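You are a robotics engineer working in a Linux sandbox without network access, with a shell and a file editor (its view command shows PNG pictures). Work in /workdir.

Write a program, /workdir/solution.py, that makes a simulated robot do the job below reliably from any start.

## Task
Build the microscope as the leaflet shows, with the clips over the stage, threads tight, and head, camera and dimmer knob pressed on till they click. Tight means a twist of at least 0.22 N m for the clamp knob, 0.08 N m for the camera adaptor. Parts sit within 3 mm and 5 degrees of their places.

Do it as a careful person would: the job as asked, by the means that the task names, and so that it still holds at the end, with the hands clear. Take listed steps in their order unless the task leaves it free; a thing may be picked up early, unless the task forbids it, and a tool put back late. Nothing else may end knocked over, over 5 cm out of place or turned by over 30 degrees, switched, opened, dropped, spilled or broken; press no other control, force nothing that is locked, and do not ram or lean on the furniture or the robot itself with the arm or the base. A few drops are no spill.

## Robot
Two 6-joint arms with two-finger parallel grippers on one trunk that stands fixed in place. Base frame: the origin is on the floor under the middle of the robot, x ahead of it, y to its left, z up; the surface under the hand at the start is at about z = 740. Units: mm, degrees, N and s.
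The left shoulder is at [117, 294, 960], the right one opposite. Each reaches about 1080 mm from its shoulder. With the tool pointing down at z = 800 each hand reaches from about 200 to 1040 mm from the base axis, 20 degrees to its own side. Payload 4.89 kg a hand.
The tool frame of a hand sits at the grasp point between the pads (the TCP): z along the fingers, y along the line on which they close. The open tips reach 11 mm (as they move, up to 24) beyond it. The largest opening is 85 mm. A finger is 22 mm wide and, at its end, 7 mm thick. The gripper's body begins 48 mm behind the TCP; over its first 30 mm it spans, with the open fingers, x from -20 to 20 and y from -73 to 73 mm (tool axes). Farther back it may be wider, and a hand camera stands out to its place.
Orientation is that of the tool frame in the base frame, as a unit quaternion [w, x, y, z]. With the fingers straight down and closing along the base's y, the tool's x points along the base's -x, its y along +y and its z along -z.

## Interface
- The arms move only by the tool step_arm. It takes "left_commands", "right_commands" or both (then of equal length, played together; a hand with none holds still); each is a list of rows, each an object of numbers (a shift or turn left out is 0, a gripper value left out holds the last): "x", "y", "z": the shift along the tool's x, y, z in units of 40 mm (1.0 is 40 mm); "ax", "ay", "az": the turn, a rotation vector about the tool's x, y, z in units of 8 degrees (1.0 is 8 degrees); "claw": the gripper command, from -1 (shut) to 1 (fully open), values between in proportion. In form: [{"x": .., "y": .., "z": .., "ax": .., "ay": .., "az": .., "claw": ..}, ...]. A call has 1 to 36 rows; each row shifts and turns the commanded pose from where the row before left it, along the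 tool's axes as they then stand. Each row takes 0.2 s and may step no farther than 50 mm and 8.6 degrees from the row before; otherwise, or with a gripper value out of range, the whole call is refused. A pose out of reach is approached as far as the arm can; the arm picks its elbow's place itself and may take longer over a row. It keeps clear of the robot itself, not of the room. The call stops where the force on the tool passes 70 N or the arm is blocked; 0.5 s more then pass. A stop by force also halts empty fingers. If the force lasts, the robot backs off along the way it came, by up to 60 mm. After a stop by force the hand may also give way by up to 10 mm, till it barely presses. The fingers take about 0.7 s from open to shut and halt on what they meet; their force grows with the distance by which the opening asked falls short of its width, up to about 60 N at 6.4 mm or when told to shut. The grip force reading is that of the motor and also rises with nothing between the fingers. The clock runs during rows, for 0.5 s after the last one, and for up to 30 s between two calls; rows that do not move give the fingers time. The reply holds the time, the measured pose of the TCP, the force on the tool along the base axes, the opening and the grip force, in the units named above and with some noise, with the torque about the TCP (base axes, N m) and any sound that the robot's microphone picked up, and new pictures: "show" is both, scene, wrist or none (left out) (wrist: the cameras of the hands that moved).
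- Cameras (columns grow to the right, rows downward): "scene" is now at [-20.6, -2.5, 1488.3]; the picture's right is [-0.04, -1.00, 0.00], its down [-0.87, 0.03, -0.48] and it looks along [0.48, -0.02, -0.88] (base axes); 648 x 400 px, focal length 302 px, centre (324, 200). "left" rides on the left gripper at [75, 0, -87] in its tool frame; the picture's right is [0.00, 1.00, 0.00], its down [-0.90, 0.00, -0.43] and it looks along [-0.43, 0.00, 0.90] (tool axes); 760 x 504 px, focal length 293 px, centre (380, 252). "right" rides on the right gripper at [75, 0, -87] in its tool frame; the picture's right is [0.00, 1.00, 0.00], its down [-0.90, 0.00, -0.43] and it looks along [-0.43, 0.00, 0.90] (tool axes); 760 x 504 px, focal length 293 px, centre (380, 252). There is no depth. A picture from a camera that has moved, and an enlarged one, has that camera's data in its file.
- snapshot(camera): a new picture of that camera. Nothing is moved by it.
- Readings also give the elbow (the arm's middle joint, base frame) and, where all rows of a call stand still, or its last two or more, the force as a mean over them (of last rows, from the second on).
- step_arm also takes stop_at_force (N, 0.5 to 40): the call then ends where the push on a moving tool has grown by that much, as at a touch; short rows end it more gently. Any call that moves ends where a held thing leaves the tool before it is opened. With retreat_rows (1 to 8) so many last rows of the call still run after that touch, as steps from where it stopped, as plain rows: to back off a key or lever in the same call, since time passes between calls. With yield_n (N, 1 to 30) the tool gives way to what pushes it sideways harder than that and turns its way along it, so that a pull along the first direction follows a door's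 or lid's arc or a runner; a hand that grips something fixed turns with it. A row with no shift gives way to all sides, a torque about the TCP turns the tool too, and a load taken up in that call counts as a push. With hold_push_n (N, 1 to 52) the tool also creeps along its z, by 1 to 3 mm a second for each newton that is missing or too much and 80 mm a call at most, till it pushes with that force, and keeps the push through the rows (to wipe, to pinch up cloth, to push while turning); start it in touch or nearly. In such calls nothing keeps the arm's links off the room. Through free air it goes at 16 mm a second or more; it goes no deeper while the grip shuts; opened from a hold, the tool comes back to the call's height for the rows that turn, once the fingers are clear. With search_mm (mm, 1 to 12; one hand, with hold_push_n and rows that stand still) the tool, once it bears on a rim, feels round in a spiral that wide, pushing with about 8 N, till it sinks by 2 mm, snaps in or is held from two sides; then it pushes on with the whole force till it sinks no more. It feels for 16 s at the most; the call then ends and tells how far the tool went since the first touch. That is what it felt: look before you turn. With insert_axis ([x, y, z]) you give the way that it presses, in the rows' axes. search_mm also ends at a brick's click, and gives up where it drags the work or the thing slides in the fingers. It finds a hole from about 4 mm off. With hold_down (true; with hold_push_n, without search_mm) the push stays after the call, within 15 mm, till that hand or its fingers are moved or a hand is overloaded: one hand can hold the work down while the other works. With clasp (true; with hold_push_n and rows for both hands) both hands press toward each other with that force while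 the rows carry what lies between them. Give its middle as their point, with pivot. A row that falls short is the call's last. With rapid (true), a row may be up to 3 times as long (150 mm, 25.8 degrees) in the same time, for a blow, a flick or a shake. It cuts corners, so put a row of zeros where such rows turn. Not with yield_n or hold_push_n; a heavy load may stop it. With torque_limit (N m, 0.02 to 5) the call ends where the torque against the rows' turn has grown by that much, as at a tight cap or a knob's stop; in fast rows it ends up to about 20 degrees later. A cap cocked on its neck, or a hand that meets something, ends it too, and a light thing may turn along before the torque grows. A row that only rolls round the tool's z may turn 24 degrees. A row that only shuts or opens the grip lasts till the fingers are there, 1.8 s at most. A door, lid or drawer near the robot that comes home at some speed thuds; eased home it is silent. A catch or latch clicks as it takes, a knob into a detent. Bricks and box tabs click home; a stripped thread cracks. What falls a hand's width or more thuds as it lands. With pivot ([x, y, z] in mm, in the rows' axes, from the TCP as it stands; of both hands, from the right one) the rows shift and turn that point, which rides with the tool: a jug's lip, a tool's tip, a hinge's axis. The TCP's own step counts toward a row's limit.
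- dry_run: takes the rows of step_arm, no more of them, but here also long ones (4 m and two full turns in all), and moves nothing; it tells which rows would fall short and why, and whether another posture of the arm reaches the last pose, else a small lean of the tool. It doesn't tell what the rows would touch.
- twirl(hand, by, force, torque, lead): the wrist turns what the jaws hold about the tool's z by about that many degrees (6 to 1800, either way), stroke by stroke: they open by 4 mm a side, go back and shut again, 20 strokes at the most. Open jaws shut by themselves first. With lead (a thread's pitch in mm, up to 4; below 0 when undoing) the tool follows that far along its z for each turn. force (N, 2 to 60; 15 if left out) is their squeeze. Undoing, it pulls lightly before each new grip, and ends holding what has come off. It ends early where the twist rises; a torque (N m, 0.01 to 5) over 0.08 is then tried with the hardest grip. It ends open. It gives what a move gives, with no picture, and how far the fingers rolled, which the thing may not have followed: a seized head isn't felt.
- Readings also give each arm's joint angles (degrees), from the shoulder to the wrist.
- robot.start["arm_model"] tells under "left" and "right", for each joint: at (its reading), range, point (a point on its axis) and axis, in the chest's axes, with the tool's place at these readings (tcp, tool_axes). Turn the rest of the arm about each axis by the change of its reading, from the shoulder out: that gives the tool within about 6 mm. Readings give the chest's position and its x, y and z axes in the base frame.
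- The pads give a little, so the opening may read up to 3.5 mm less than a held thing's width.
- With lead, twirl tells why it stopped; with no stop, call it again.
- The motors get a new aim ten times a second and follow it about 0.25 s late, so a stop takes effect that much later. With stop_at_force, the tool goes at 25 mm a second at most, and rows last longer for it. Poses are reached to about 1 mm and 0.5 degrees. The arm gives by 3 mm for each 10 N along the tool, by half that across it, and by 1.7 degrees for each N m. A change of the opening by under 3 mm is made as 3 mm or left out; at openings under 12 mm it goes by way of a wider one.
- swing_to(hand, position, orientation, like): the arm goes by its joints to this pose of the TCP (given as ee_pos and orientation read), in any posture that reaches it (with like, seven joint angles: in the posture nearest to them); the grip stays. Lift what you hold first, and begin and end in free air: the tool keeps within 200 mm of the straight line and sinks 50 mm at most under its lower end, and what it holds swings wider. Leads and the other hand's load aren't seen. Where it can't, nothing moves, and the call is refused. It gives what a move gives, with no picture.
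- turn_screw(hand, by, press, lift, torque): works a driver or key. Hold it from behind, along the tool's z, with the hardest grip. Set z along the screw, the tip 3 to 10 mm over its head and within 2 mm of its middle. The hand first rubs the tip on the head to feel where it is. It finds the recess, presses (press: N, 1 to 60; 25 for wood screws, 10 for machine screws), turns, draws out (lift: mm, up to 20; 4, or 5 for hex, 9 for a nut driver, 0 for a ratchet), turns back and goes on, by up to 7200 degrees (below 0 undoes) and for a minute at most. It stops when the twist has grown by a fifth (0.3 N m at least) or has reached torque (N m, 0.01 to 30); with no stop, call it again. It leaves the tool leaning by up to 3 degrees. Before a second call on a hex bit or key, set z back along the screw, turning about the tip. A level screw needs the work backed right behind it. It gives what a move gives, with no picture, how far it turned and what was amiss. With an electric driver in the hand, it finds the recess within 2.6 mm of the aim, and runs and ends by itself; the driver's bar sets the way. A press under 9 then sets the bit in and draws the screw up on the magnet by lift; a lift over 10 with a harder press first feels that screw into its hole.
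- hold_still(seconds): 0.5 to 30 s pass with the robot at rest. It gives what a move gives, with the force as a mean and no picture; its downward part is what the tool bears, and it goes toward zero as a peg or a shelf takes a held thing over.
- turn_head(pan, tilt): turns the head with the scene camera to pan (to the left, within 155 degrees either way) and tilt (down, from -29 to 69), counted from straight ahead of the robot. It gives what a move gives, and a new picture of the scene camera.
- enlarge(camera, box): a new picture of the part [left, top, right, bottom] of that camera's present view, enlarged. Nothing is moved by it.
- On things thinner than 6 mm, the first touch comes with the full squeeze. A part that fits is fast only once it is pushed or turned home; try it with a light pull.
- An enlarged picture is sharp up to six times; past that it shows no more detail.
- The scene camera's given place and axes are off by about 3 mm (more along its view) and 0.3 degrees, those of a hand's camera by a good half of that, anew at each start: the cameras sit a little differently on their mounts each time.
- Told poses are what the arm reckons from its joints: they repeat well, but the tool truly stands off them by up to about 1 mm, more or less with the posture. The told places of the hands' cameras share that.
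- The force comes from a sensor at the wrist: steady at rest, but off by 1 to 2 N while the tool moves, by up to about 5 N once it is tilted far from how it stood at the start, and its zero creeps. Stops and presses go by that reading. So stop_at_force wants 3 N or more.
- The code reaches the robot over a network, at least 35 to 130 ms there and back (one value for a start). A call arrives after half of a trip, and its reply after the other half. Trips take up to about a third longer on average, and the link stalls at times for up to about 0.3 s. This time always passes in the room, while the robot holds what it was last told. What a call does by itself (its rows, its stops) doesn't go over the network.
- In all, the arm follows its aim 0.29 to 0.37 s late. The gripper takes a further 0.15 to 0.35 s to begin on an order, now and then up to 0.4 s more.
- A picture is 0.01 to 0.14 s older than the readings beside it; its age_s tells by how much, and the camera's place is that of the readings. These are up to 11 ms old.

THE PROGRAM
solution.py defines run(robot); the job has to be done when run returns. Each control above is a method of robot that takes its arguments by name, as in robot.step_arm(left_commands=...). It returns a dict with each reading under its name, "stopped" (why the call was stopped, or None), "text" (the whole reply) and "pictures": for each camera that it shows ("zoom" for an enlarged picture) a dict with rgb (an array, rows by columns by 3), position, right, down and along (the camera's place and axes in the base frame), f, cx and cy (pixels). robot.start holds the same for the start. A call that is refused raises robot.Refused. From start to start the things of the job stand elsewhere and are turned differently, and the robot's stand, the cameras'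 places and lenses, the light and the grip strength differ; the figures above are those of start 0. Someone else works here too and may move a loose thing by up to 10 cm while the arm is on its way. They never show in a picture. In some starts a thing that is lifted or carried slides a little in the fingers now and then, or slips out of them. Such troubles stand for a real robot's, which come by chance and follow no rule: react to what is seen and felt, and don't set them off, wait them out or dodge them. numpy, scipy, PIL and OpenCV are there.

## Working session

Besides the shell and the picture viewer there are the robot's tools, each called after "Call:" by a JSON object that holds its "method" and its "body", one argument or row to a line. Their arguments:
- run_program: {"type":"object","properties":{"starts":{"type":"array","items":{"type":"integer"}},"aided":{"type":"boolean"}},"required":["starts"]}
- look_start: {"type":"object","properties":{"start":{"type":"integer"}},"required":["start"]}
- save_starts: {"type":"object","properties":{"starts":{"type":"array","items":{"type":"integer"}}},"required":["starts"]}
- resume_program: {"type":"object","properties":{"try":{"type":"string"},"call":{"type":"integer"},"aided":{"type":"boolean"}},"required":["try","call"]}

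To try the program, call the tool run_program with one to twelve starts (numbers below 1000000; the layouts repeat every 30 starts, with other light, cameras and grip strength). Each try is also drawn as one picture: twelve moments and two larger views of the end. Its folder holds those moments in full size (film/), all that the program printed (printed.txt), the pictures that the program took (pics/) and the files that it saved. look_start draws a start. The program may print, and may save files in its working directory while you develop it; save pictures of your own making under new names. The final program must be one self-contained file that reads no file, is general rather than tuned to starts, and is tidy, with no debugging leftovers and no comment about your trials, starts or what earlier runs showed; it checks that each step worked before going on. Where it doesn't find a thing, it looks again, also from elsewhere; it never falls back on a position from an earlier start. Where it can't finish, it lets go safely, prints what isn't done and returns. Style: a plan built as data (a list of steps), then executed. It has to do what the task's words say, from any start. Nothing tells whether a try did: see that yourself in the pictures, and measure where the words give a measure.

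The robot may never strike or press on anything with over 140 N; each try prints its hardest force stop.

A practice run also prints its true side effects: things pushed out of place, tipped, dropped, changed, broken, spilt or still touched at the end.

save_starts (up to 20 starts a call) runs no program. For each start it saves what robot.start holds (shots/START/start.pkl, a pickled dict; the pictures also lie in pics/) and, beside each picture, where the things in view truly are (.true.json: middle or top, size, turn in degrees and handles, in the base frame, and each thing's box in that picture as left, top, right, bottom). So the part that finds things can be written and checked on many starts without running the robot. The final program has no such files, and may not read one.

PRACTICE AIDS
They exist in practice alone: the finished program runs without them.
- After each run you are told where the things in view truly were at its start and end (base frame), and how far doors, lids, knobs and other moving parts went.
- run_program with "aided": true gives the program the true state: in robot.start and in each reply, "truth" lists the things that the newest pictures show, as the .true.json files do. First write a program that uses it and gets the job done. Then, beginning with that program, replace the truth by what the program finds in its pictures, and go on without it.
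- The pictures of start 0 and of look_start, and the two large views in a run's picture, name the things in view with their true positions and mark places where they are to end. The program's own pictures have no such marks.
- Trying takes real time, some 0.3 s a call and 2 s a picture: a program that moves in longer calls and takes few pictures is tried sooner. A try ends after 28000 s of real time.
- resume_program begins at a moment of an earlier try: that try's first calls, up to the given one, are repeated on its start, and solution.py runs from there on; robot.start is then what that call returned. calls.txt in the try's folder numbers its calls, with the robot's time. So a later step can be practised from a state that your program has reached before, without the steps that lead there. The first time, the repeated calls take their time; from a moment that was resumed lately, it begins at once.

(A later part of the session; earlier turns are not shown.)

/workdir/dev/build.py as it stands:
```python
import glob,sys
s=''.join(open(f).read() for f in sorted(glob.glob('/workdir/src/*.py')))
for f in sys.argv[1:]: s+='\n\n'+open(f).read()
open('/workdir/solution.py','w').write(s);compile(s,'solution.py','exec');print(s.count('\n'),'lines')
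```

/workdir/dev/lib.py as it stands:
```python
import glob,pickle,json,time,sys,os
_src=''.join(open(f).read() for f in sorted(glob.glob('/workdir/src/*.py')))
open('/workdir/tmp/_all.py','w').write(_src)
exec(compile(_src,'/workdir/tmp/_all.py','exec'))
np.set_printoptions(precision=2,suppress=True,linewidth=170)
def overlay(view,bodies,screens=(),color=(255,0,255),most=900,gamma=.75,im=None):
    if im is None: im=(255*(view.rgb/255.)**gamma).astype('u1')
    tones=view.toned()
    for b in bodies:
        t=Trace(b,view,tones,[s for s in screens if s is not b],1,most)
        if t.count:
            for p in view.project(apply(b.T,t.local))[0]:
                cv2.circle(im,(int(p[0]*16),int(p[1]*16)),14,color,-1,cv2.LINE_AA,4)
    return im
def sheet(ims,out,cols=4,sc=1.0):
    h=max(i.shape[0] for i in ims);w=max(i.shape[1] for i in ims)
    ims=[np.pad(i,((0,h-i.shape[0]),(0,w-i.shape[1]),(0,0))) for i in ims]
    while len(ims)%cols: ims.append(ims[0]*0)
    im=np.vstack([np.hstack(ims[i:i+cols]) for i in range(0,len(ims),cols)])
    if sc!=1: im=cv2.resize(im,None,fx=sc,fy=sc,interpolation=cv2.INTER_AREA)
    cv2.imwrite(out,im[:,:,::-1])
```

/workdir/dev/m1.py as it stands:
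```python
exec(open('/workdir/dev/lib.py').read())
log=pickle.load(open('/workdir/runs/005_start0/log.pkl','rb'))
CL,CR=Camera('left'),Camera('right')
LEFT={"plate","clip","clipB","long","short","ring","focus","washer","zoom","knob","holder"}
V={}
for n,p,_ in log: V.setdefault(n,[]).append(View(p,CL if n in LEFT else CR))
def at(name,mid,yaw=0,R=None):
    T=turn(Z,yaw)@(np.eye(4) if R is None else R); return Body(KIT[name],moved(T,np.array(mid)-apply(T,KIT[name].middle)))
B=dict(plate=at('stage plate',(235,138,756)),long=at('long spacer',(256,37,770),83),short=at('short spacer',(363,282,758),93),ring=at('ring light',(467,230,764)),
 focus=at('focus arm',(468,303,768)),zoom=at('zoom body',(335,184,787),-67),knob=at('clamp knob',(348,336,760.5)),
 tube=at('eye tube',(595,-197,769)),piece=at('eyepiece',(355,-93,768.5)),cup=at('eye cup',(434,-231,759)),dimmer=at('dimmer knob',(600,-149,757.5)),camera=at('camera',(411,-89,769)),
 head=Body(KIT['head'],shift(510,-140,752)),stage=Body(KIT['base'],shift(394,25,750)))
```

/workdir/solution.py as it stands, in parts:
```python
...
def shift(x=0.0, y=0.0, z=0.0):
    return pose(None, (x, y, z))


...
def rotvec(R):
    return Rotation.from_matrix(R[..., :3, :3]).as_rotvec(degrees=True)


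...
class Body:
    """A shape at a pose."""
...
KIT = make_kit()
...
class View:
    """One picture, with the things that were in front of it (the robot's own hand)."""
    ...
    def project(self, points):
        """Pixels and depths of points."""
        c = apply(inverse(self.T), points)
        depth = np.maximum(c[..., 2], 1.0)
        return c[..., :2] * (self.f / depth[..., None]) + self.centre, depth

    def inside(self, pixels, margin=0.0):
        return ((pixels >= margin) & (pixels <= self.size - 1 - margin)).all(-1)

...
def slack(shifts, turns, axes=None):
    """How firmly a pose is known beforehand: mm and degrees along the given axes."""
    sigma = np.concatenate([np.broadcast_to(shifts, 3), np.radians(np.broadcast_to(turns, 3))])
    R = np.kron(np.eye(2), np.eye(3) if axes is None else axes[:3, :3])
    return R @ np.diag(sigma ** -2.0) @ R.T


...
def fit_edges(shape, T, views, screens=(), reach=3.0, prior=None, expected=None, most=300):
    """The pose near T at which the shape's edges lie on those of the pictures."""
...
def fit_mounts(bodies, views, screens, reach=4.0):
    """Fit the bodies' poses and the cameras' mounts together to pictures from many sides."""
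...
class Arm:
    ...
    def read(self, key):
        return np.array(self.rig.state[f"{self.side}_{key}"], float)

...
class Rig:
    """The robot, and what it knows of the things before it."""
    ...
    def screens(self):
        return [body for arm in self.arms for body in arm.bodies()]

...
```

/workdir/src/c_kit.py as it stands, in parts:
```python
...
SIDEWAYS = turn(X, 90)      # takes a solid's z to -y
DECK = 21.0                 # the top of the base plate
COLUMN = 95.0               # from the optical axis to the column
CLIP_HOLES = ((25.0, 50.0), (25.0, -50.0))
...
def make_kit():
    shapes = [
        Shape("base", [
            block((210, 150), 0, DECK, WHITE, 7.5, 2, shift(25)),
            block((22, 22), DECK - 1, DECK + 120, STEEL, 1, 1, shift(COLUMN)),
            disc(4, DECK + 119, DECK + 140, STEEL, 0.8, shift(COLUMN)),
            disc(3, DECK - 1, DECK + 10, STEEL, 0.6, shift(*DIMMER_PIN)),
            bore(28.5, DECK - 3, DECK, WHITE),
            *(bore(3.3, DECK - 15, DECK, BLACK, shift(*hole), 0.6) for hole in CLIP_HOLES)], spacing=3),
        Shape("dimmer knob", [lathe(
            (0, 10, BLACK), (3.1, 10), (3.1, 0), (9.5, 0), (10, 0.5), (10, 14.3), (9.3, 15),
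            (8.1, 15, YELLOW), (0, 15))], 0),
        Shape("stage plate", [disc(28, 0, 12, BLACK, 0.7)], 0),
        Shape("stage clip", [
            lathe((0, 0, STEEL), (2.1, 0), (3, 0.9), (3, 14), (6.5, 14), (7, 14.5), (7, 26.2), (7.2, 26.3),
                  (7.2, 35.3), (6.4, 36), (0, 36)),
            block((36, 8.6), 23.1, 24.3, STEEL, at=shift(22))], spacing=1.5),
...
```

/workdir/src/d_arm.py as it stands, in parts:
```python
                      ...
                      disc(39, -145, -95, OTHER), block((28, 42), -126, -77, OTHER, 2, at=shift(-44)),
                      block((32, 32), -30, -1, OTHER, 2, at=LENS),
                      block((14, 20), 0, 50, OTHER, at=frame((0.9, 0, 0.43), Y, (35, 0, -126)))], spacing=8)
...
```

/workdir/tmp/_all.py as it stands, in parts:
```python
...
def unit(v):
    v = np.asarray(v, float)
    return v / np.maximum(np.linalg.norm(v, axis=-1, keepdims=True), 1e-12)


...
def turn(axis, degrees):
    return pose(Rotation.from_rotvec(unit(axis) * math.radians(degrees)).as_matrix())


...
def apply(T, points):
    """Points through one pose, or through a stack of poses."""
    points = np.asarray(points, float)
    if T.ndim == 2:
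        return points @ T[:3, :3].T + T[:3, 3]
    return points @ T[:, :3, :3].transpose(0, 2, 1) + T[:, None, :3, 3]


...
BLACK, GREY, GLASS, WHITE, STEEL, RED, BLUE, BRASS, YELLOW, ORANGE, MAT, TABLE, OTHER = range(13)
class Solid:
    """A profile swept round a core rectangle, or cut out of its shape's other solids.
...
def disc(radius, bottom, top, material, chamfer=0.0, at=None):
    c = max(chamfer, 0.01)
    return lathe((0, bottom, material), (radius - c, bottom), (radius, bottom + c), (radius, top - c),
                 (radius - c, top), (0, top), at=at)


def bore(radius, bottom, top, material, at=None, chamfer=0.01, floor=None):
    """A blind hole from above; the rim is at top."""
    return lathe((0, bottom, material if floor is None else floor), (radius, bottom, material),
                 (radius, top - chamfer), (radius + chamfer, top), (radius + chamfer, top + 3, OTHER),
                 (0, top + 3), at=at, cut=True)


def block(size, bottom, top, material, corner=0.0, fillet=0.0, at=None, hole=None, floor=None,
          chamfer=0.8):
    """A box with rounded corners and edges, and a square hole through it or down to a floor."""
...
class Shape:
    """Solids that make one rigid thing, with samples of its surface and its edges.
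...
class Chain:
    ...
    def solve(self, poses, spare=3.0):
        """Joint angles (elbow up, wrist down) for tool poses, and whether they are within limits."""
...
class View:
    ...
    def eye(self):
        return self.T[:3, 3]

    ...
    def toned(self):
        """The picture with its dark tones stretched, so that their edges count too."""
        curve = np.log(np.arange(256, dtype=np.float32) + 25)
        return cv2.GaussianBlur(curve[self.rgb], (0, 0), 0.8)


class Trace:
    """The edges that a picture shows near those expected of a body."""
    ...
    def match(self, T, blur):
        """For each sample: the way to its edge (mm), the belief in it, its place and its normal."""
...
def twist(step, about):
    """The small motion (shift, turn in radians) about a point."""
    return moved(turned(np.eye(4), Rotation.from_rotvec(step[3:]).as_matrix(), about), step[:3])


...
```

```bash
cd /workdir
cat > dev/data.py <<'E'
exec(open('/workdir/dev/lib.py').read())
STARTS=[0,2,3,5,6,7,8,10,13,14,16,17,19]
class FakeRobot:
    def __init__(s,st): s.start=st
def load(k):
    O,log=pickle.load(open(f'/workdir/runs/{"007" if k==2 else "008"}_start{k}/log.pkl','rb'))
    rig=Rig(FakeRobot(pickle.load(open(f'/workdir/shots/{k}/start.pkl','rb'))))
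    cams={'scene':rig.head,'left':rig.arms[0].camera,'right':rig.arms[1].camera};views=[]
    for l in log:
        rig.state.update(l['state']);T=l['told']
        views.append(View(dict(rgb=l['rgb'],along=T[:3,2],down=T[:3,1],position=T[:3,3],f=l['f'],cx=l['centre'][0]+.5,cy=l['centre'][1]+.5),cams[l['cam']],rig.screens()))
    return rig,O,views
def truth(k):
    T={}
    for f in glob.glob(f'/workdir/shots/{k}/pics/*.true.json'):
        for t in json.load(open(f))['things']: T[(t['name'],tuple(t['centre']))]=t
    return list(T.values())
def ortho(v,O,z,x0,x1,y0,y1,res=1):
    xs,ys=np.meshgrid(np.arange(x1,x0,-res),np.arange(y1,y0,-res),indexing='ij')
    p,d=v.project(np.stack([xs+O[0],ys+O[1],np.full(xs.shape,z)],-1))
    return cv2.remap(v.rgb,p.astype('f4'),None,cv2.INTER_LINEAR)
E
cat > dev/t.py <<'E'
exec(open('/workdir/dev/data.py').read())
cal={}
for k in STARTS:
    rig,O,V=load(k);t=time.time()
    wr=[v for v in V[1:] if v.inside(v.project(O+[25,0,20])[0],-60)]
    f=max((fit_edges(KIT['base'],shift(*O)@shift(dx,dy),wr,reach=10,prior=slack((20,20,2),(.5,.5,5))) for dx,dy in((0,0),(8,0),(14,-7))),key=lambda f:f.support)
    b=Body(KIT['base'],f.T);s=fit_mounts([b],wr,[])
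    print(k,len(wr),round(f.support,2),round(s,2),b.T[:3,3],rotvec(b.T),[c.mount[:3,3] for c in (rig.head,rig.arms[0].camera,rig.arms[1].camera)],round(time.time()-t,1))
    cal[k]=(b.T,[c.mount for c in (rig.head,rig.arms[0].camera,rig.arms[1].camera)])
pickle.dump(cal,open('tmp/cal.pkl','wb'))
E
python dev/t.py
```

```text
0 12 0.42 0.51 [393.58  23.07 754.48] [-0.01 -0.41 -0.01] [array([-1.03, -2.89, -0.72]), array([-0.12, -1.56,  1.  ]), array([-0.31, -0.44, -1.1 ])] 2.6
2 12 0.43 0.61 [444.25 -73.73 752.35] [-0.26 -0.37  0.11] [array([-2.63, -1.18,  0.15]), array([-0.91,  1.18,  1.78]), array([ 0.76, -0.73, -1.39])] 2.6
3 12 0.4 0.53 [546.31 -73.64 755.96] [ 0.13 -0.52  0.14] [array([ 2.4 , -2.94,  0.04]), array([ 0.,  0., -0.]), array([0.22, 1.37, 1.22])] 2.5
5 12 0.42 0.55 [494.38 -26.06 752.84] [-0.   -0.3  -0.03] [array([-0.25, -1.77,  0.34]), array([ 0.13,  0.43, -2.38]), array([-0.34,  1.07,  3.33])] 2.4
6 12 0.41 0.57 [544.31 -73.56 752.73] [ 0.15 -0.41  0.06] [array([ 1.5 , -2.93,  0.57]), array([ 0.,  0., -0.]), array([-0.25,  0.3 ,  0.51])] 2.4
7 12 0.41 0.56 [495.42 -24.07 748.97] [ 0.09 -0.41 -0.1 ] [array([ 0.93, -1.16,  5.05]), array([0.35, 0.01, 0.37]), array([ 0.55,  0.02, -1.83])] 2.5
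8 12 0.4 0.51 [395.49 123.92 753.68] [ 0.17 -0.86 -0.03] [array([-1.15, -0.21,  3.06]), array([-0.66,  0.31, -0.57]), array([0.86, 0.63, 0.02])] 2.5
10 12 0.39 0.48 [393.45  77.07 753.47] [ 0.44 -0.47 -0.18] [array([ 0.17, -0.28,  3.  ]), array([-1.31,  0.16, -0.5 ]), array([ 1.71, -0.52, -0.46])] 2.4
13 12 0.47 0.57 [494.48  23.86 752.31] [ 0.01 -0.26 -0.23] [array([-0.65, -0.96,  1.67]), array([ 0.73, -0.34,  0.34]), array([-1.03,  1.17, -0.27])] 2.4
14 12 0.39 0.52 [544.03  24.58 751.75] [ 0.06 -0.24 -0.07] [array([ 1.06, -2.63, -0.44]), array([-0.98, -0.99,  0.48]), array([-0.72,  1.87,  0.58])] 2.5
16 12 0.13 0.13 [395.75 -51.82 752.92] [ 0.37 -0.84  0.72] [array([ 0.83,  1.2 , -3.19]), array([0.16, 0.13, 0.08]), array([0.05, 0.13, 0.9 ])] 2.6
17 12 0.4 0.58 [496.69  25.05 749.61] [ 0.31 -0.42 -0.04] [array([-0.22, -0.65,  2.53]), array([-0.44,  0.64, -1.  ]), array([ 0.1 , -0.74,  0.21])] 2.8
19 12 0.41 0.56 [443.89  26.85 751.38] [ 0.23 -0.23  0.05] [array([-0.87, -1.47,  0.75]), array([-0.44, -0.6 , -0.82]), array([0.8 , 0.49, 0.83])] 2.8
```

```bash
cd /workdir; sed -i 's/block((32, 32), -30, -1, OTHER, 2, at=LENS)/block((32, 32), -30, -4, OTHER, 2, at=LENS)/' src/d_arm.py
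sed -i "s/^CL,CR=.*/_p=pickle.load(open('\/workdir\/shots\/0\/start.pkl','rb'))['pictures'];CL,CR=Camera('left',_p['left'],np.eye(4)),Camera('right',_p['right'],np.eye(4))/" dev/m1.py
cat > dev/t.py <<'E'
exec(open('/workdir/dev/data.py').read())
rig,O,V=load(2)
b=Body(KIT['base'],shift(445,-75,750))
ims=[]
def crop(v,pt,r=45,sc=5,ov=True):
    p=v.project(apply(b.T,pt))[0].astype(int)
    im=v.rgb[max(0,p[1]-r):p[1]+r,max(0,p[0]-r):p[0]+r]
    return cv2.resize(im,(450,450),interpolation=cv2.INTER_CUBIC)
for i,pt in ((1,(-80,-75,10)),(2,(-80,75,10)),(5,(-80,75,10)),(8,(-80,75,10)),(7,(130,75,10)),(11,(-80,-75,10)),(14,(-80,-75,10)),(10,(130,75,10))):
    ims.append(crop(V[i],np.array(pt)))
sheet(ims,'tmp/a.png',4)
E
python dev/t.py
```

```text
(no output)
```

View /workdir/tmp/a.png

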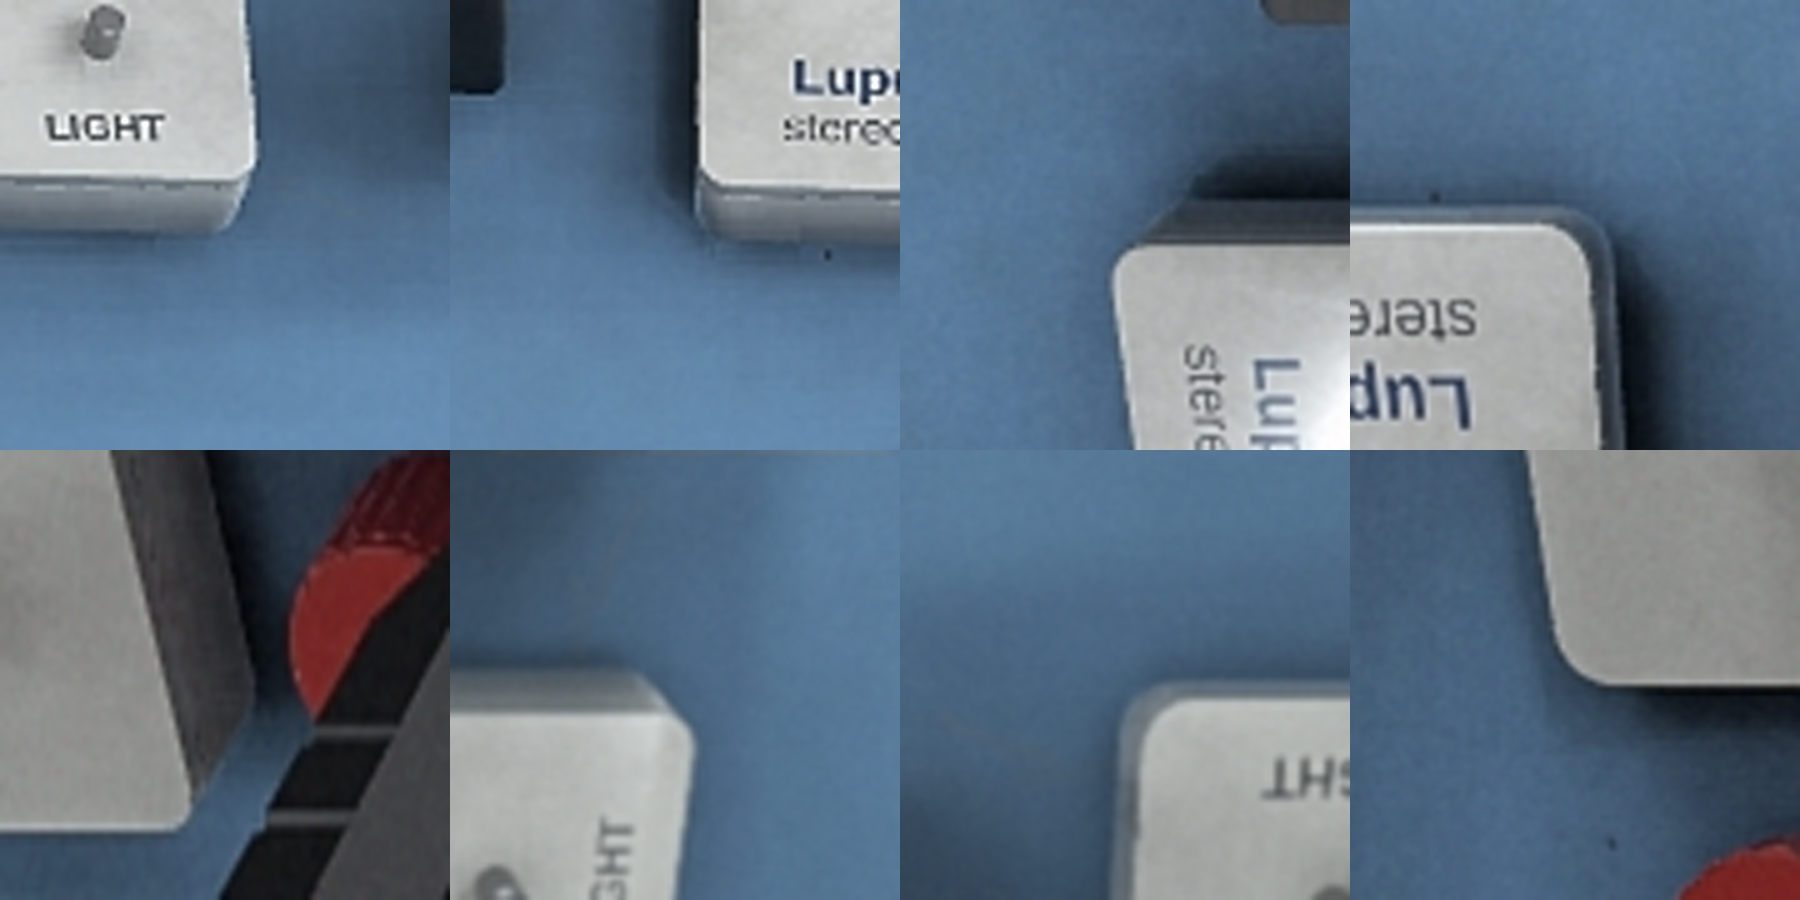

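```bash
cd /workdir; cat > dev/joint.py <<'E'
exec(open('/workdir/dev/data.py').read())
def joint(make,P,sets,blurs=(2,1.5,1,.7,.5,.4,.3,.25),sig=2,mounts=True,free=(1e-3,1e-3,1e4,1e8,1e8,1e-3),most=500):
    """sets: [T,views,cams,screens]"""
    P=dict(P);P0=dict(P);keys=list(P);K=len(keys)
    for blur in blurs:
        S=make(**P);D=[cKDTree(make(**{**P,k:P[k]+.1}).edges) for k in keys]
        HH=np.eye(K)/sig**2;gg=np.array([-(P[k]-P0[k])/sig**2 for k in keys]);per=[];sup=[]
        for st in sets:
            T,views,cams,scr=st;n=K+6+18;H=np.zeros((n,n));g=np.zeros(n);mid=apply(T,S.middle)
            H[K:K+6,K:K+6]+=np.diag(free)
            for c,cam in enumerate(cams):
                firm=slack(*((3,.3) if cam.name=='scene' else (1.8,.18)))*(1 if mounts else 1e6);i=K+6+6*c
                H[i:i+6,i:i+6]+=firm
                if mounts: g[i:i+6]-=firm@np.concatenate([cam.mount[:3,3],np.radians(rotvec(cam.mount))])
            for v in views:
                t=Trace(Body(S,T),v,v.toned(),scr,2*blur+1,most)
                if t.count<10: continue
                miss,bel,pts,nor=t.match(T,blur);sup.append(t.match(T,.2)[1].mean());J=np.zeros((len(miss),n));R=v.T[:3,:3];i=K+6+6*cams.index(v.camera)
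                J[:,K:K+6]=np.column_stack([nor,np.cross(pts-mid,nor)]);J[:,i:i+6]=-np.column_stack([nor@R,np.cross(pts-v.eye,nor)@R])
                for j,tree in enumerate(D):
                    d=(tree.data[tree.query(t.local)[1]]-t.local)/.1;d[np.linalg.norm(d,axis=1)>2.5]=0;J[:,j]=((d@T[:3,:3].T)*nor).sum(1)
                w=bel/(bel+.15)/(40*(blur**2+.04));H+=(J.T*w)@J;g+=J.T@(w*miss)
            A=np.linalg.inv(H[K:,K:]);B=H[:K,K:];HH+=H[:K,:K]-B@A@B.T;gg+=g[:K]-B@A@g[K:];per.append((A,B,g[K:],mid))
        d=np.linalg.solve(HH,gg)
        for st,(A,B,g,mid) in zip(sets,per):
            x=(A@(g-B.T@d)).reshape(-1,6);st[0]=twist(x[0],mid)@st[0]
            for cam,s in zip(st[2],x[1:]): cam.mount=cam.mount@twist(s,np.zeros(3))
        for k,v in zip(keys,d): P[k]+=float(v)
        print(blur,round(float(np.mean(sup)),2),' '.join(f'{k}={v:.2f}' for k,v in P.items()))
    return make(**P),P
BASE={0:(395,25),2:(445,-75),3:(545,-75),5:(495,-25),6:(545,-75),7:(495,-25),8:(395,125),10:(395,75),13:(495,25),14:(545,25),16:(395,-25),17:(495,25),19:(445,25)}
def cams(rig): return [rig.head,rig.arms[0].camera,rig.arms[1].camera]
E
cat > dev/t.py <<'E'
exec(open('/workdir/dev/joint.py').read())
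def base(L=210,W=150,c=7.5,H=20.5,e=1.,hs=17.,x0=25,top=141,cw=22,rr=28.5,hx=25,hy=50,hr=3.3,px=-55,py=-50,ph=10,sh=20,cx=95):
    return Shape("base",[block((L,W),5,H,WHITE,c,0,shift(x0)),block((L+2*e,W+2*e),0,hs,WHITE,c+e,2,shift(x0)),
            block((cw,cw),H-1,top,STEEL,1,1,shift(cx)),disc(4,top-1,top+sh,STEEL,.8,shift(cx)),disc(3,H-1,H+ph,STEEL,.6,shift(px,py)),
            bore(rr,H-3,H,WHITE),*(bore(hr,H-15,H,BLACK,shift(hx,y),.3) for y in (hy,-hy))],spacing=3)
import inspect
P={k:v.default for k,v in inspect.signature(base).parameters.items()}
sets=[]
for k in (0,2,3,5,7,8,13,14,17,19):
    rig,O,V=load(k);T=shift(*BASE[k],750)
    sets.append([T,[v for v in V[1:] if v.inside(v.project(apply(T,[25,0,20]))[0],-60)],cams(rig),[]])
S,P=joint(base,P,sets,blurs=(2,2,1.5,1,.7,.5,.4,.3,.25,.2),sig=1)
for s in sets: print(s[0][:3,3],rotvec(s[0]),*[c.mount[:3,3] for c in s[2]])
print(np.mean([[c.mount[:3,3] for c in s[2]] for s in sets],0))
s=sets[1];sheet([overlay(v,[Body(S,s[0])],most=500) for v in s[1][4:10]],'tmp/a.png',3,.85)
E
time python dev/t.py
```

```text
2 0.24 L=210.58 W=150.95 c=7.49 H=20.66 e=0.42 hs=17.47 x0=25.15 top=141.03 cw=21.87 rr=28.11 hx=25.01 hy=49.94 hr=2.42 px=-54.89 py=-49.98 ph=9.72 sh=19.99 cx=95.00
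2 0.4 L=210.58 W=151.00 c=7.30 H=20.94 e=-0.02 hs=17.19 x0=25.18 top=141.19 cw=21.70 rr=28.14 hx=25.01 hy=50.00 hr=2.36 px=-54.91 py=-50.00 ph=9.69 sh=20.11 cx=95.06
1.5 0.44 L=210.31 W=150.74 c=7.12 H=21.51 e=-0.44 hs=17.00 x0=25.22 top=141.32 cw=21.59 rr=28.36 hx=25.05 hy=50.02 hr=2.65 px=-54.96 py=-50.02 ph=9.78 sh=20.18 cx=95.05
1 0.48 L=210.17 W=150.56 c=7.00 H=21.97 e=-0.66 hs=17.00 x0=25.23 top=141.45 cw=21.60 rr=28.58 hx=25.06 hy=50.01 hr=2.73 px=-54.93 py=-49.99 ph=9.75 sh=20.21 cx=95.04
0.7 0.51 L=210.05 W=150.45 c=6.82 H=22.28 e=-0.75 hs=17.00 x0=25.24 top=141.54 cw=21.59 rr=28.68 hx=25.07 hy=50.03 hr=2.76 px=-54.87 py=-49.96 ph=9.67 sh=20.05 cx=95.07
0.5 0.53 L=209.93 W=150.35 c=6.63 H=22.72 e=-1.08 hs=17.00 x0=25.25 top=141.78 cw=21.56 rr=28.71 hx=25.08 hy=50.03 hr=2.78 px=-54.84 py=-49.95 ph=9.59 sh=19.97 cx=95.11
0.4 0.54 L=209.87 W=150.29 c=6.57 H=23.00 e=-1.27 hs=17.00 x0=25.25 top=142.06 cw=21.56 rr=28.72 hx=25.06 hy=50.00 hr=2.79 px=-54.83 py=-49.95 ph=9.53 sh=19.90 cx=95.11
0.3 0.55 L=209.85 W=150.26 c=6.50 H=23.18 e=-1.36 hs=17.00 x0=25.26 top=142.27 cw=21.56 rr=28.72 hx=25.06 hy=50.00 hr=2.79 px=-54.82 py=-49.96 ph=9.51 sh=19.86 cx=95.12
0.25 0.56 L=209.86 W=150.20 c=6.42 H=23.47 e=-1.88 hs=17.00 x0=25.23 top=142.49 cw=21.56 rr=28.72 hx=25.06 hy=49.98 hr=2.79 px=-54.85 py=-49.92 ph=9.51 sh=19.73 cx=95.16
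0.2 0.56 L=209.84 W=150.15 c=6.35 H=23.56 e=-2.10 hs=17.00 x0=25.22 top=142.53 cw=21.54 rr=28.72 hx=25.07 hy=49.97 hr=2.79 px=-54.86 py=-49.90 ph=9.45 sh=19.71 cx=95.17
[394.54  25.44 750.  ] [-0.  0. -0.] [-2.04 -1.09  1.07] [ 3.16 -0.03 -0.24] [-2.08  0.31  1.4 ]
[444.63 -73.95 750.  ] [ 0.   -0.    0.24] [-0.91  0.76  0.18] [-0.92  1.63  0.19] [-0.04  1.38 -3.94]
[545.83 -73.63 750.  ] [ 0.   -0.    0.29] [ 1.42 -0.66  1.52] [ 0.55  0.23 -2.89] [-0.14  0.76  3.24]
[494.29 -25.96 750.  ] [ 0.    0.   -0.08] [-1.32  0.31 -0.17] [ 0.74  0.39 -3.02] [-0.8   1.81  2.79]
[494.18 -25.39 750.  ] [-0.   -0.   -0.03] [ 0.81 -0.72  1.63] [ 0.45  2.43 -2.6 ] [ 0.92 -0.45 -1.71]
[395.45 123.7  750.  ] [ 0.   -0.   -0.09] [-1.47 -0.38  5.63] [ 0.55  0.36 -1.75] [-0.1   2.05  0.6 ]
[494.4   23.85 750.  ] [-0.    0.   -0.29] [-0.3   0.5  -0.67] [ 0.73 -0.41 -1.45] [-0.88  1.29 -1.61]
[543.36  24.61 750.  ] [-0.  -0.  -0.3] [-0.47  0.41 -3.8 ] [-0.59 -0.49 -1.02] [ 1.42  2.22 -0.98]
[496.56  25.07 750.  ] [-0.   -0.   -0.03] [-1.12 -1.34 -0.86] [ 0.09  1.99 -4.4 ] [-0.37  0.78 -3.01]
[443.86  26.45 750.  ] [0.   0.   0.02] [-1.26  0.29 -1.41] [ 0.23 -0.07 -2.52] [-0.08  0.92 -0.78]
[[-0.67 -0.19  0.31]
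 [ 0.5   0.6  -1.97]
 [-0.22  1.11 -0.4 ]]
real	0m47.200s
user	0m47.809s
sys	0m1.645s
```

```bash
cd /workdir; python - <<'E'
p='src/c_kit.py';s=open(p).read()
s=s.replace("DECK = 21.0","DECK = 22.0").replace("block((210, 150), 0, DECK, WHITE, 7.5, 2, shift(25))","block((210, 150), 0, DECK, WHITE, 6.5, 0, shift(25))").replace("shift(*hole), 0.6) for hole in CLIP_HOLES)]","shift(*hole)) for hole in CLIP_HOLES)]").replace("bore(3.3, DECK - 15","bore(3.2, DECK - 15")
open(p,'w').write(s)
E
cat > dev/t.py <<'E'
exec(open('/workdir/dev/joint.py').read())
def tri(vs,pxs):
    A=np.zeros((3,3));b=np.zeros(3)
    for v,p in zip(vs,pxs):
        d=unit(v.T[:3,:3]@np.array([*(np.array(p)-v.centre)/v.f,1]));M=np.eye(3)-np.outer(d,d);A+=M;b+=M@v.eye
    return np.linalg.solve(A,b)
rig,O,V=load(0);O=np.array([395,25,750.])
ims=[V[i].rgb for i in (1,2,3,4,5,6,7,9,12,14,15,17)]
sheet([(255*(i/255)**.7).astype('u1') for i in ims],'tmp/a.png',3,.8)
E
python dev/t.py
```

```text
(no output)
```

View /workdir/tmp/a.png

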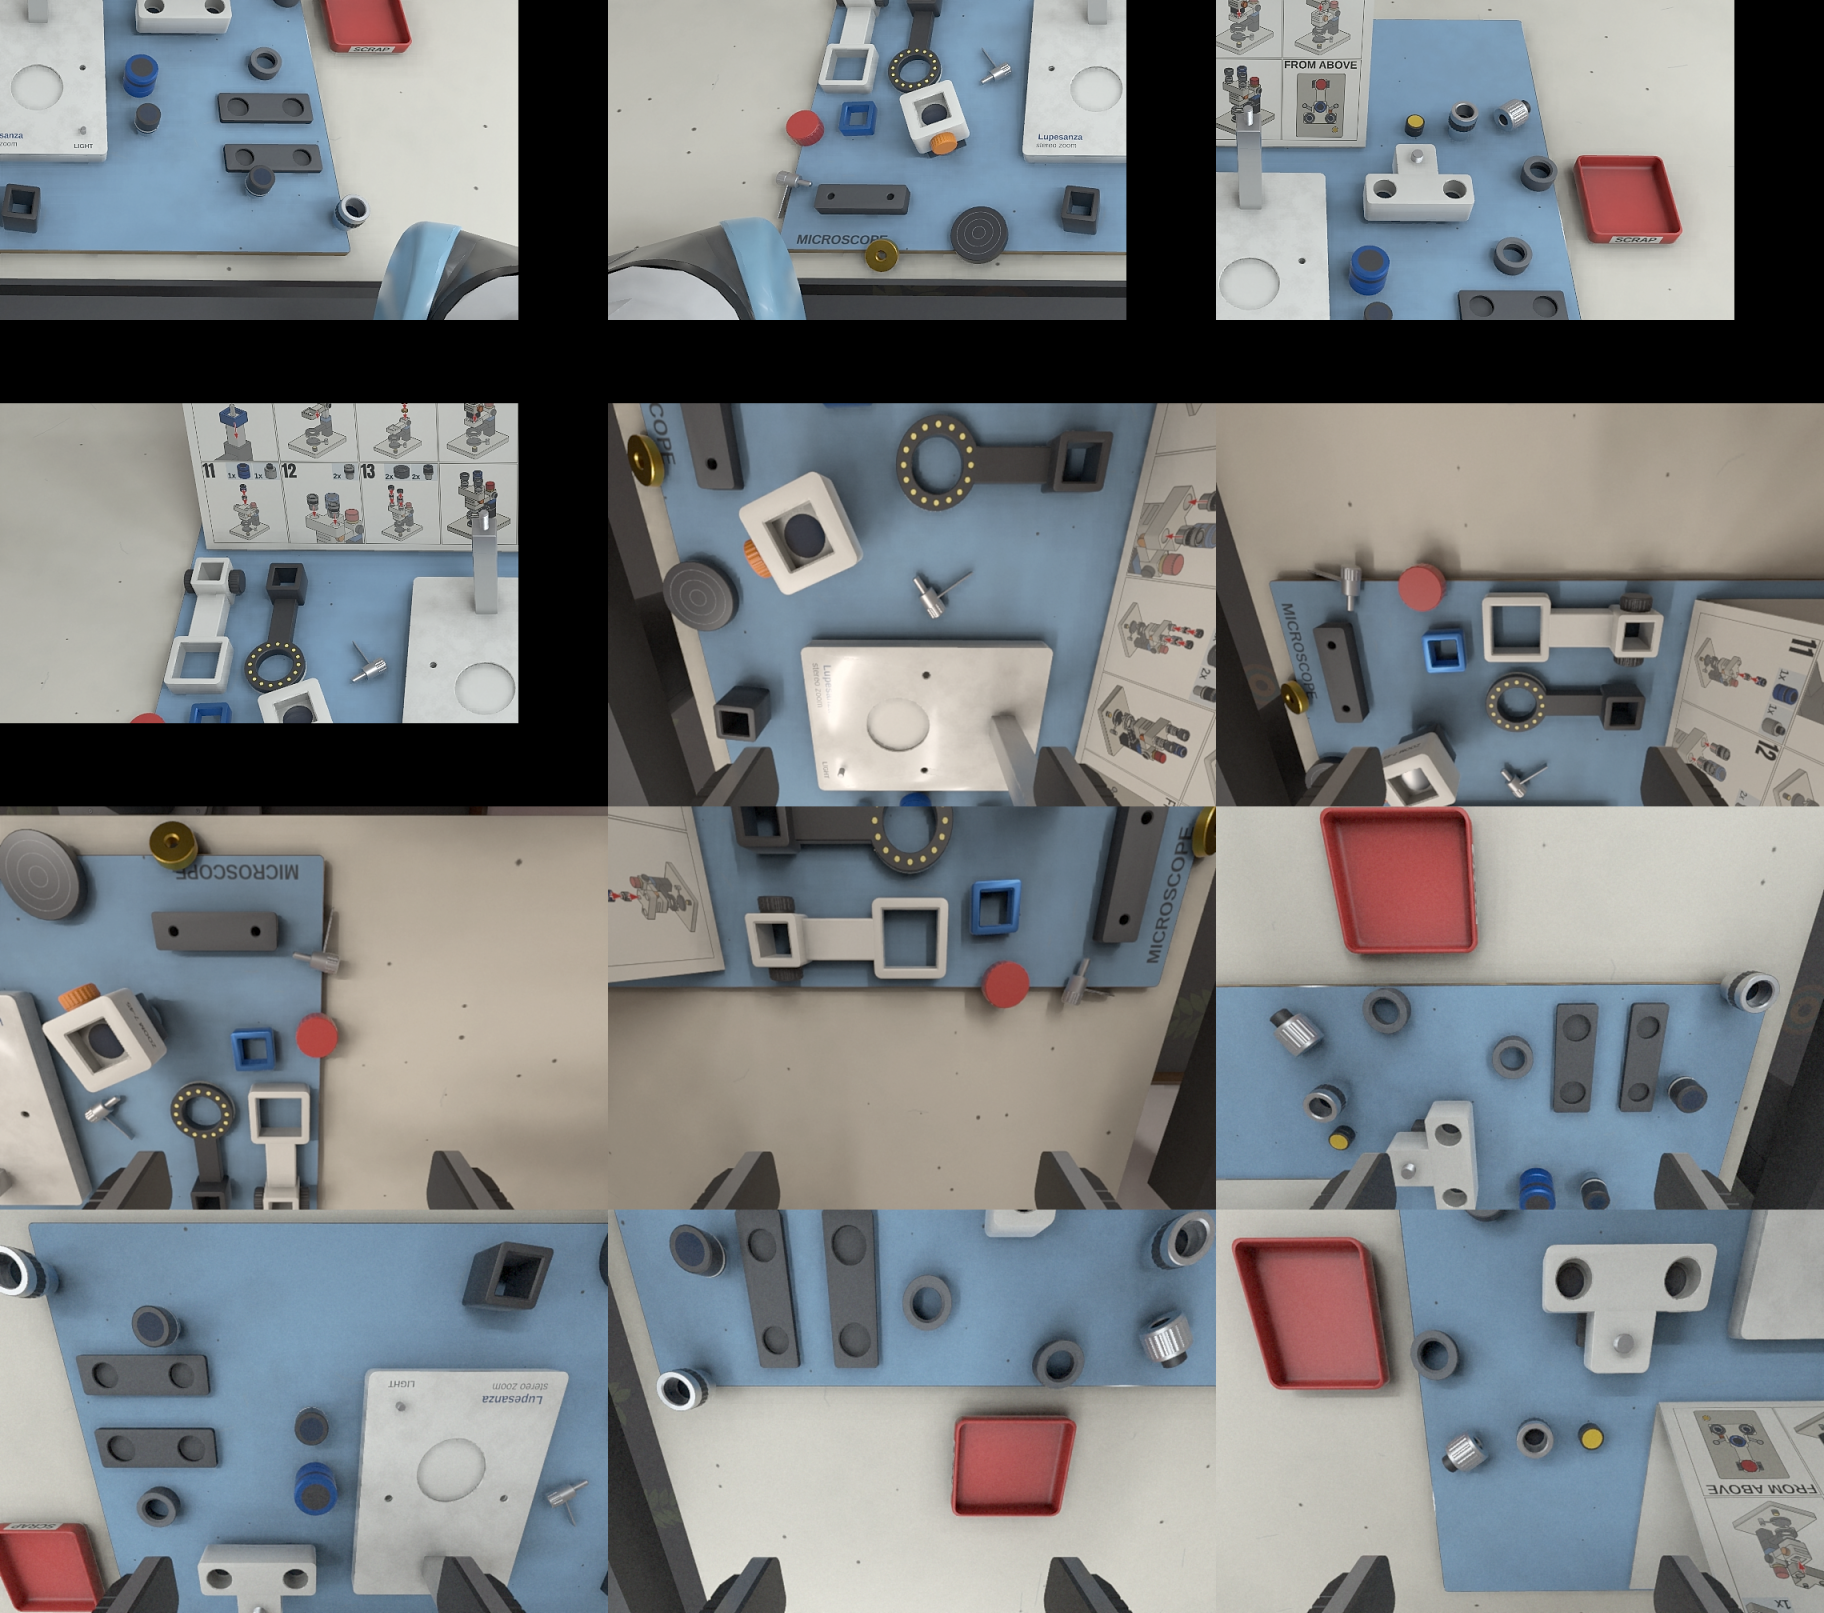

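```bash
cd /workdir; cat > dev/t.py <<'E'
exec(open('/workdir/dev/joint.py').read())
def ray(v,p): return unit(v.T[:3,:3]@np.array([*(np.array(p)-v.centre)/v.f,1]))
def tri(vs,pxs):
    A=np.zeros((3,3));b=np.zeros(3)
    for v,p in zip(vs,pxs):
        d=ray(v,p);M=np.eye(3)-np.outer(d,d);A+=M;b+=M@v.eye
    return np.linalg.solve(A,b)
def onz(v,p,z): d=ray(v,p);return v.eye+d*(z-v.eye[2])/d[2]
rig,O,V=load(0);O=np.array([395,25,750.]);U=[V[i] for i in (1,2,3,4,5,6,7,9,12,14,15,17)]
def px(i,x,y): return ((x-608*(i%3))/.8,(y-403.2*(i//3))/.8)
print('table front',onz(U[6],px(6,450,815),740)-O,onz(U[0],px(0,200,281),740)-O,onz(U[7],px(7,1150,1085),740)-O)
# platform edge as intersection of two planes
def plane(v,a,b): n=np.cross(ray(v,a),ray(v,b));return n,n@v.eye
n1,d1=plane(U[0],px(0,20,297),px(0,370,298));n2,d2=plane(U[8],px(8,1778,1105),px(8,1755,1200))
print('platform',np.linalg.solve([n1,n2,Y],[d1,d2,-200]))
print('leaf bottom',onz(U[11],px(11,1660,1402),750)-O,onz(U[5],px(5,1697,598),750)-O,onz(U[7],px(7,723,970),750)-O)
import inspect
def df(f): return {k:v.default for k,v in inspect.signature(f).parameters.items()}
def mat(L=542,W=628): return Shape('m',[block((L,W),-10,0,MAT,2)],spacing=12)
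def tray(L=100,W=90,h=22,t=3,c=8): return Shape('t',[block((L,W),0,h,RED,c,1),Solid([(-(W/2-c),2,RED),(c-t,2),(c-t,h+3),(-(W/2-c),h+3)],(L/2-c,W/2-c),cut=True)],spacing=3)
def leaf(L=305,W=424): return Shape('l',[block((L,W),-2,0,OTHER,at=shift(L/2))],spacing=12)
R=[load(k) for k in (0,3,8,14)]
for make,T0,free in ((mat,shift(102,-4),None),(tray,shift(110,-390,-10),None),(leaf,shift(179,88)@turn(Y,-57),(1e-3,1e-3,1e4,1e8,1e-3,1e-3))):
    sets=[[shift(*BASE[k],750)@T0,r[2],cams(r[0]),[]] for k,r in zip((0,3,8,14),R)]
    import io,contextlib
    with contextlib.redirect_stdout(io.StringIO()): S,P=joint(make,df(make),sets,blurs=(8,6,4,3,2,1.5,1,.7),sig=10,mounts=False,**({'free':free} if free else {}))
    print(P)
    for k,s in zip((0,3,8,14),sets): print(s[0][:3,3]-[*BASE[k],750],rotvec(s[0]))
    globals().setdefault('BB',[]).append(Body(S,sets[1][0]))
v=R[1][2][0];im=overlay(v,BB);sheet([cv2.resize(im,None,fx=2,fy=2)],'tmp/a.png',1)
E
python dev/t.py
```

```text
table front [-201.17  402.47  -10.  ] [-205.19 -168.43  -10.  ] [-197.9   406.17  -10.  ]
platform [ 173.7  -200.    740.34]
leaf bottom [ 176.77 -114.35    0.  ] [179.73 300.94   0.  ] [183.33 300.99   0.  ]
{'L': 550.3102785930154, 'W': 631.1104540407008}
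[97.82 -2.25 -0.  ] [-0.   -0.   -0.21]
[101.04  -0.03   0.  ] [-0.   -0.   -0.03]
[101.18  -3.01   0.  ] [-0.   -0.   -0.15]
[98.66  0.91 -0.  ] [ 0.    0.   -0.13]
{'L': 96.35716617606963, 'W': 86.7360026839693, 'h': 18.84806956937415, 't': 0.658614158761728, 'c': 6.568422920944031}
[ 113.29 -388.63  -10.  ] [0.  0.  0.5]
[ 117.9  -386.22  -10.  ] [ 0.   -0.   -0.09]
[ 117.74 -390.86  -10.  ] [-0.   -0.    0.29]
[ 113.55 -382.07  -10.  ] [-0.    0.    0.19]
{'L': 305.05483637805474, 'W': 425.6347956146471}
[181.94  86.69  -4.3 ] [ -0.15 -60.06  -0.28]
[179.89  89.02   2.82] [  0.33 -55.12   0.63]
[176.75  87.3   10.16] [  0.09 -50.59   0.15]
[181.35  93.12  -3.7 ] [ -0.19 -59.62  -0.34]
```

View /workdir/tmp/a.png

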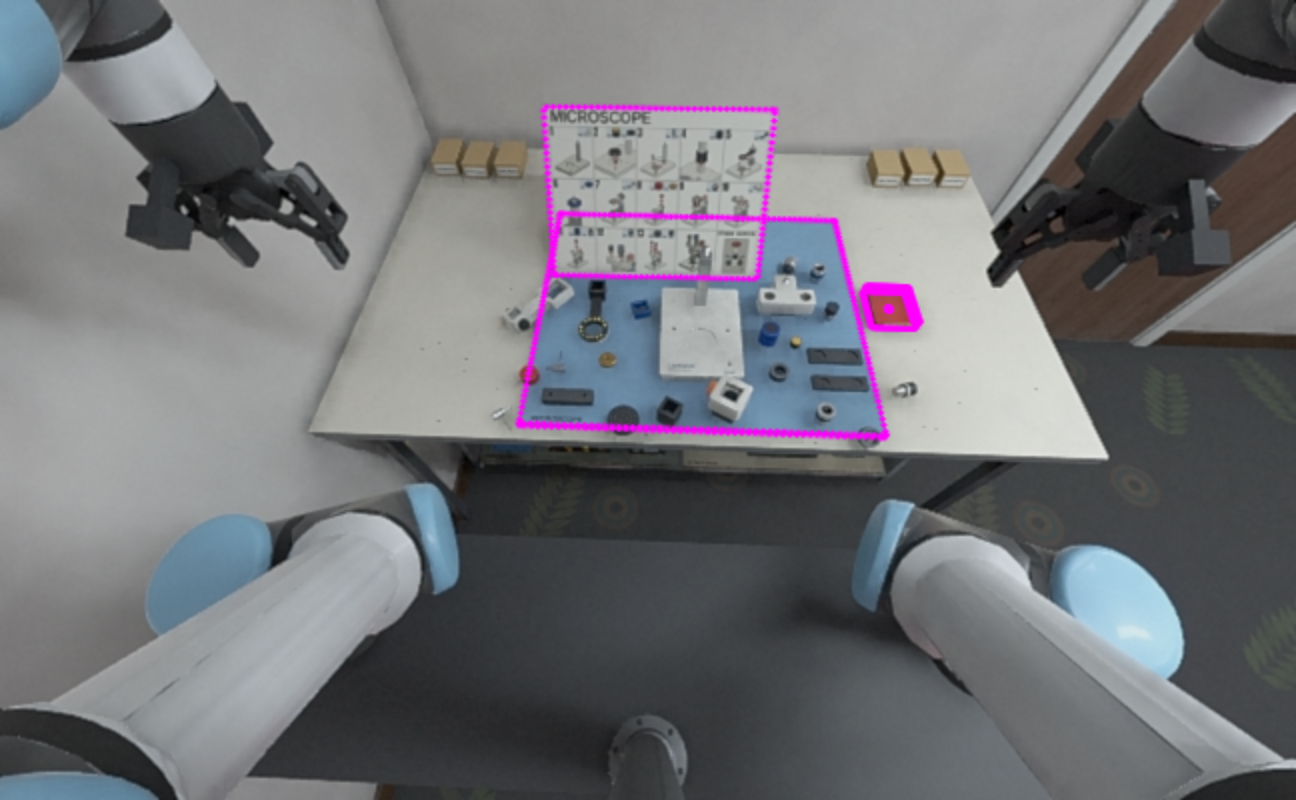

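```bash
cd /workdir; cat > dev/t.py <<'E'
exec(open('/workdir/dev/joint.py').read())
def ray(v,p): return unit(v.T[:3,:3]@np.array([*(np.array(p)-v.centre)/v.f,1]))
def onz(v,p,z): d=ray(v,p);return v.eye+d*(z-v.eye[2])/d[2]
rig,O,V=load(3);O=np.array([545,-75,750.])
for p in ((311,432),(1108,458),(972,153),(432,152),(455,176)): print(onz(V[0],np.array(p)/2,740)-O)
rig,O,V=load(8)
ims=[]
for z in (740,797):
    ims.append(np.hstack([ortho(v,np.zeros(3),z,100,260,-250,450)[:, :] for v in (V[0],)]))
    for i in (5,6,8,9,12,15): ims.append(ortho(V[i],np.zeros(3),z,100,260,-250,450))
ims=[(255*(i/255)**.45).astype('u1') for i in ims]
for i in ims: i[90,::8]=(255,0,255)
sheet([ims[j//2+7*(j%2)] for j in range(14)],'tmp/a.png',2,.9)
E
python dev/t.py
```

```text
[-201.29  674.26  -10.  ]
[-200.05 -685.53  -10.  ]
[ 662.83 -721.8   -10.  ]
[615.27 680.79 -10.  ]
[517.72 596.79 -10.  ]
```

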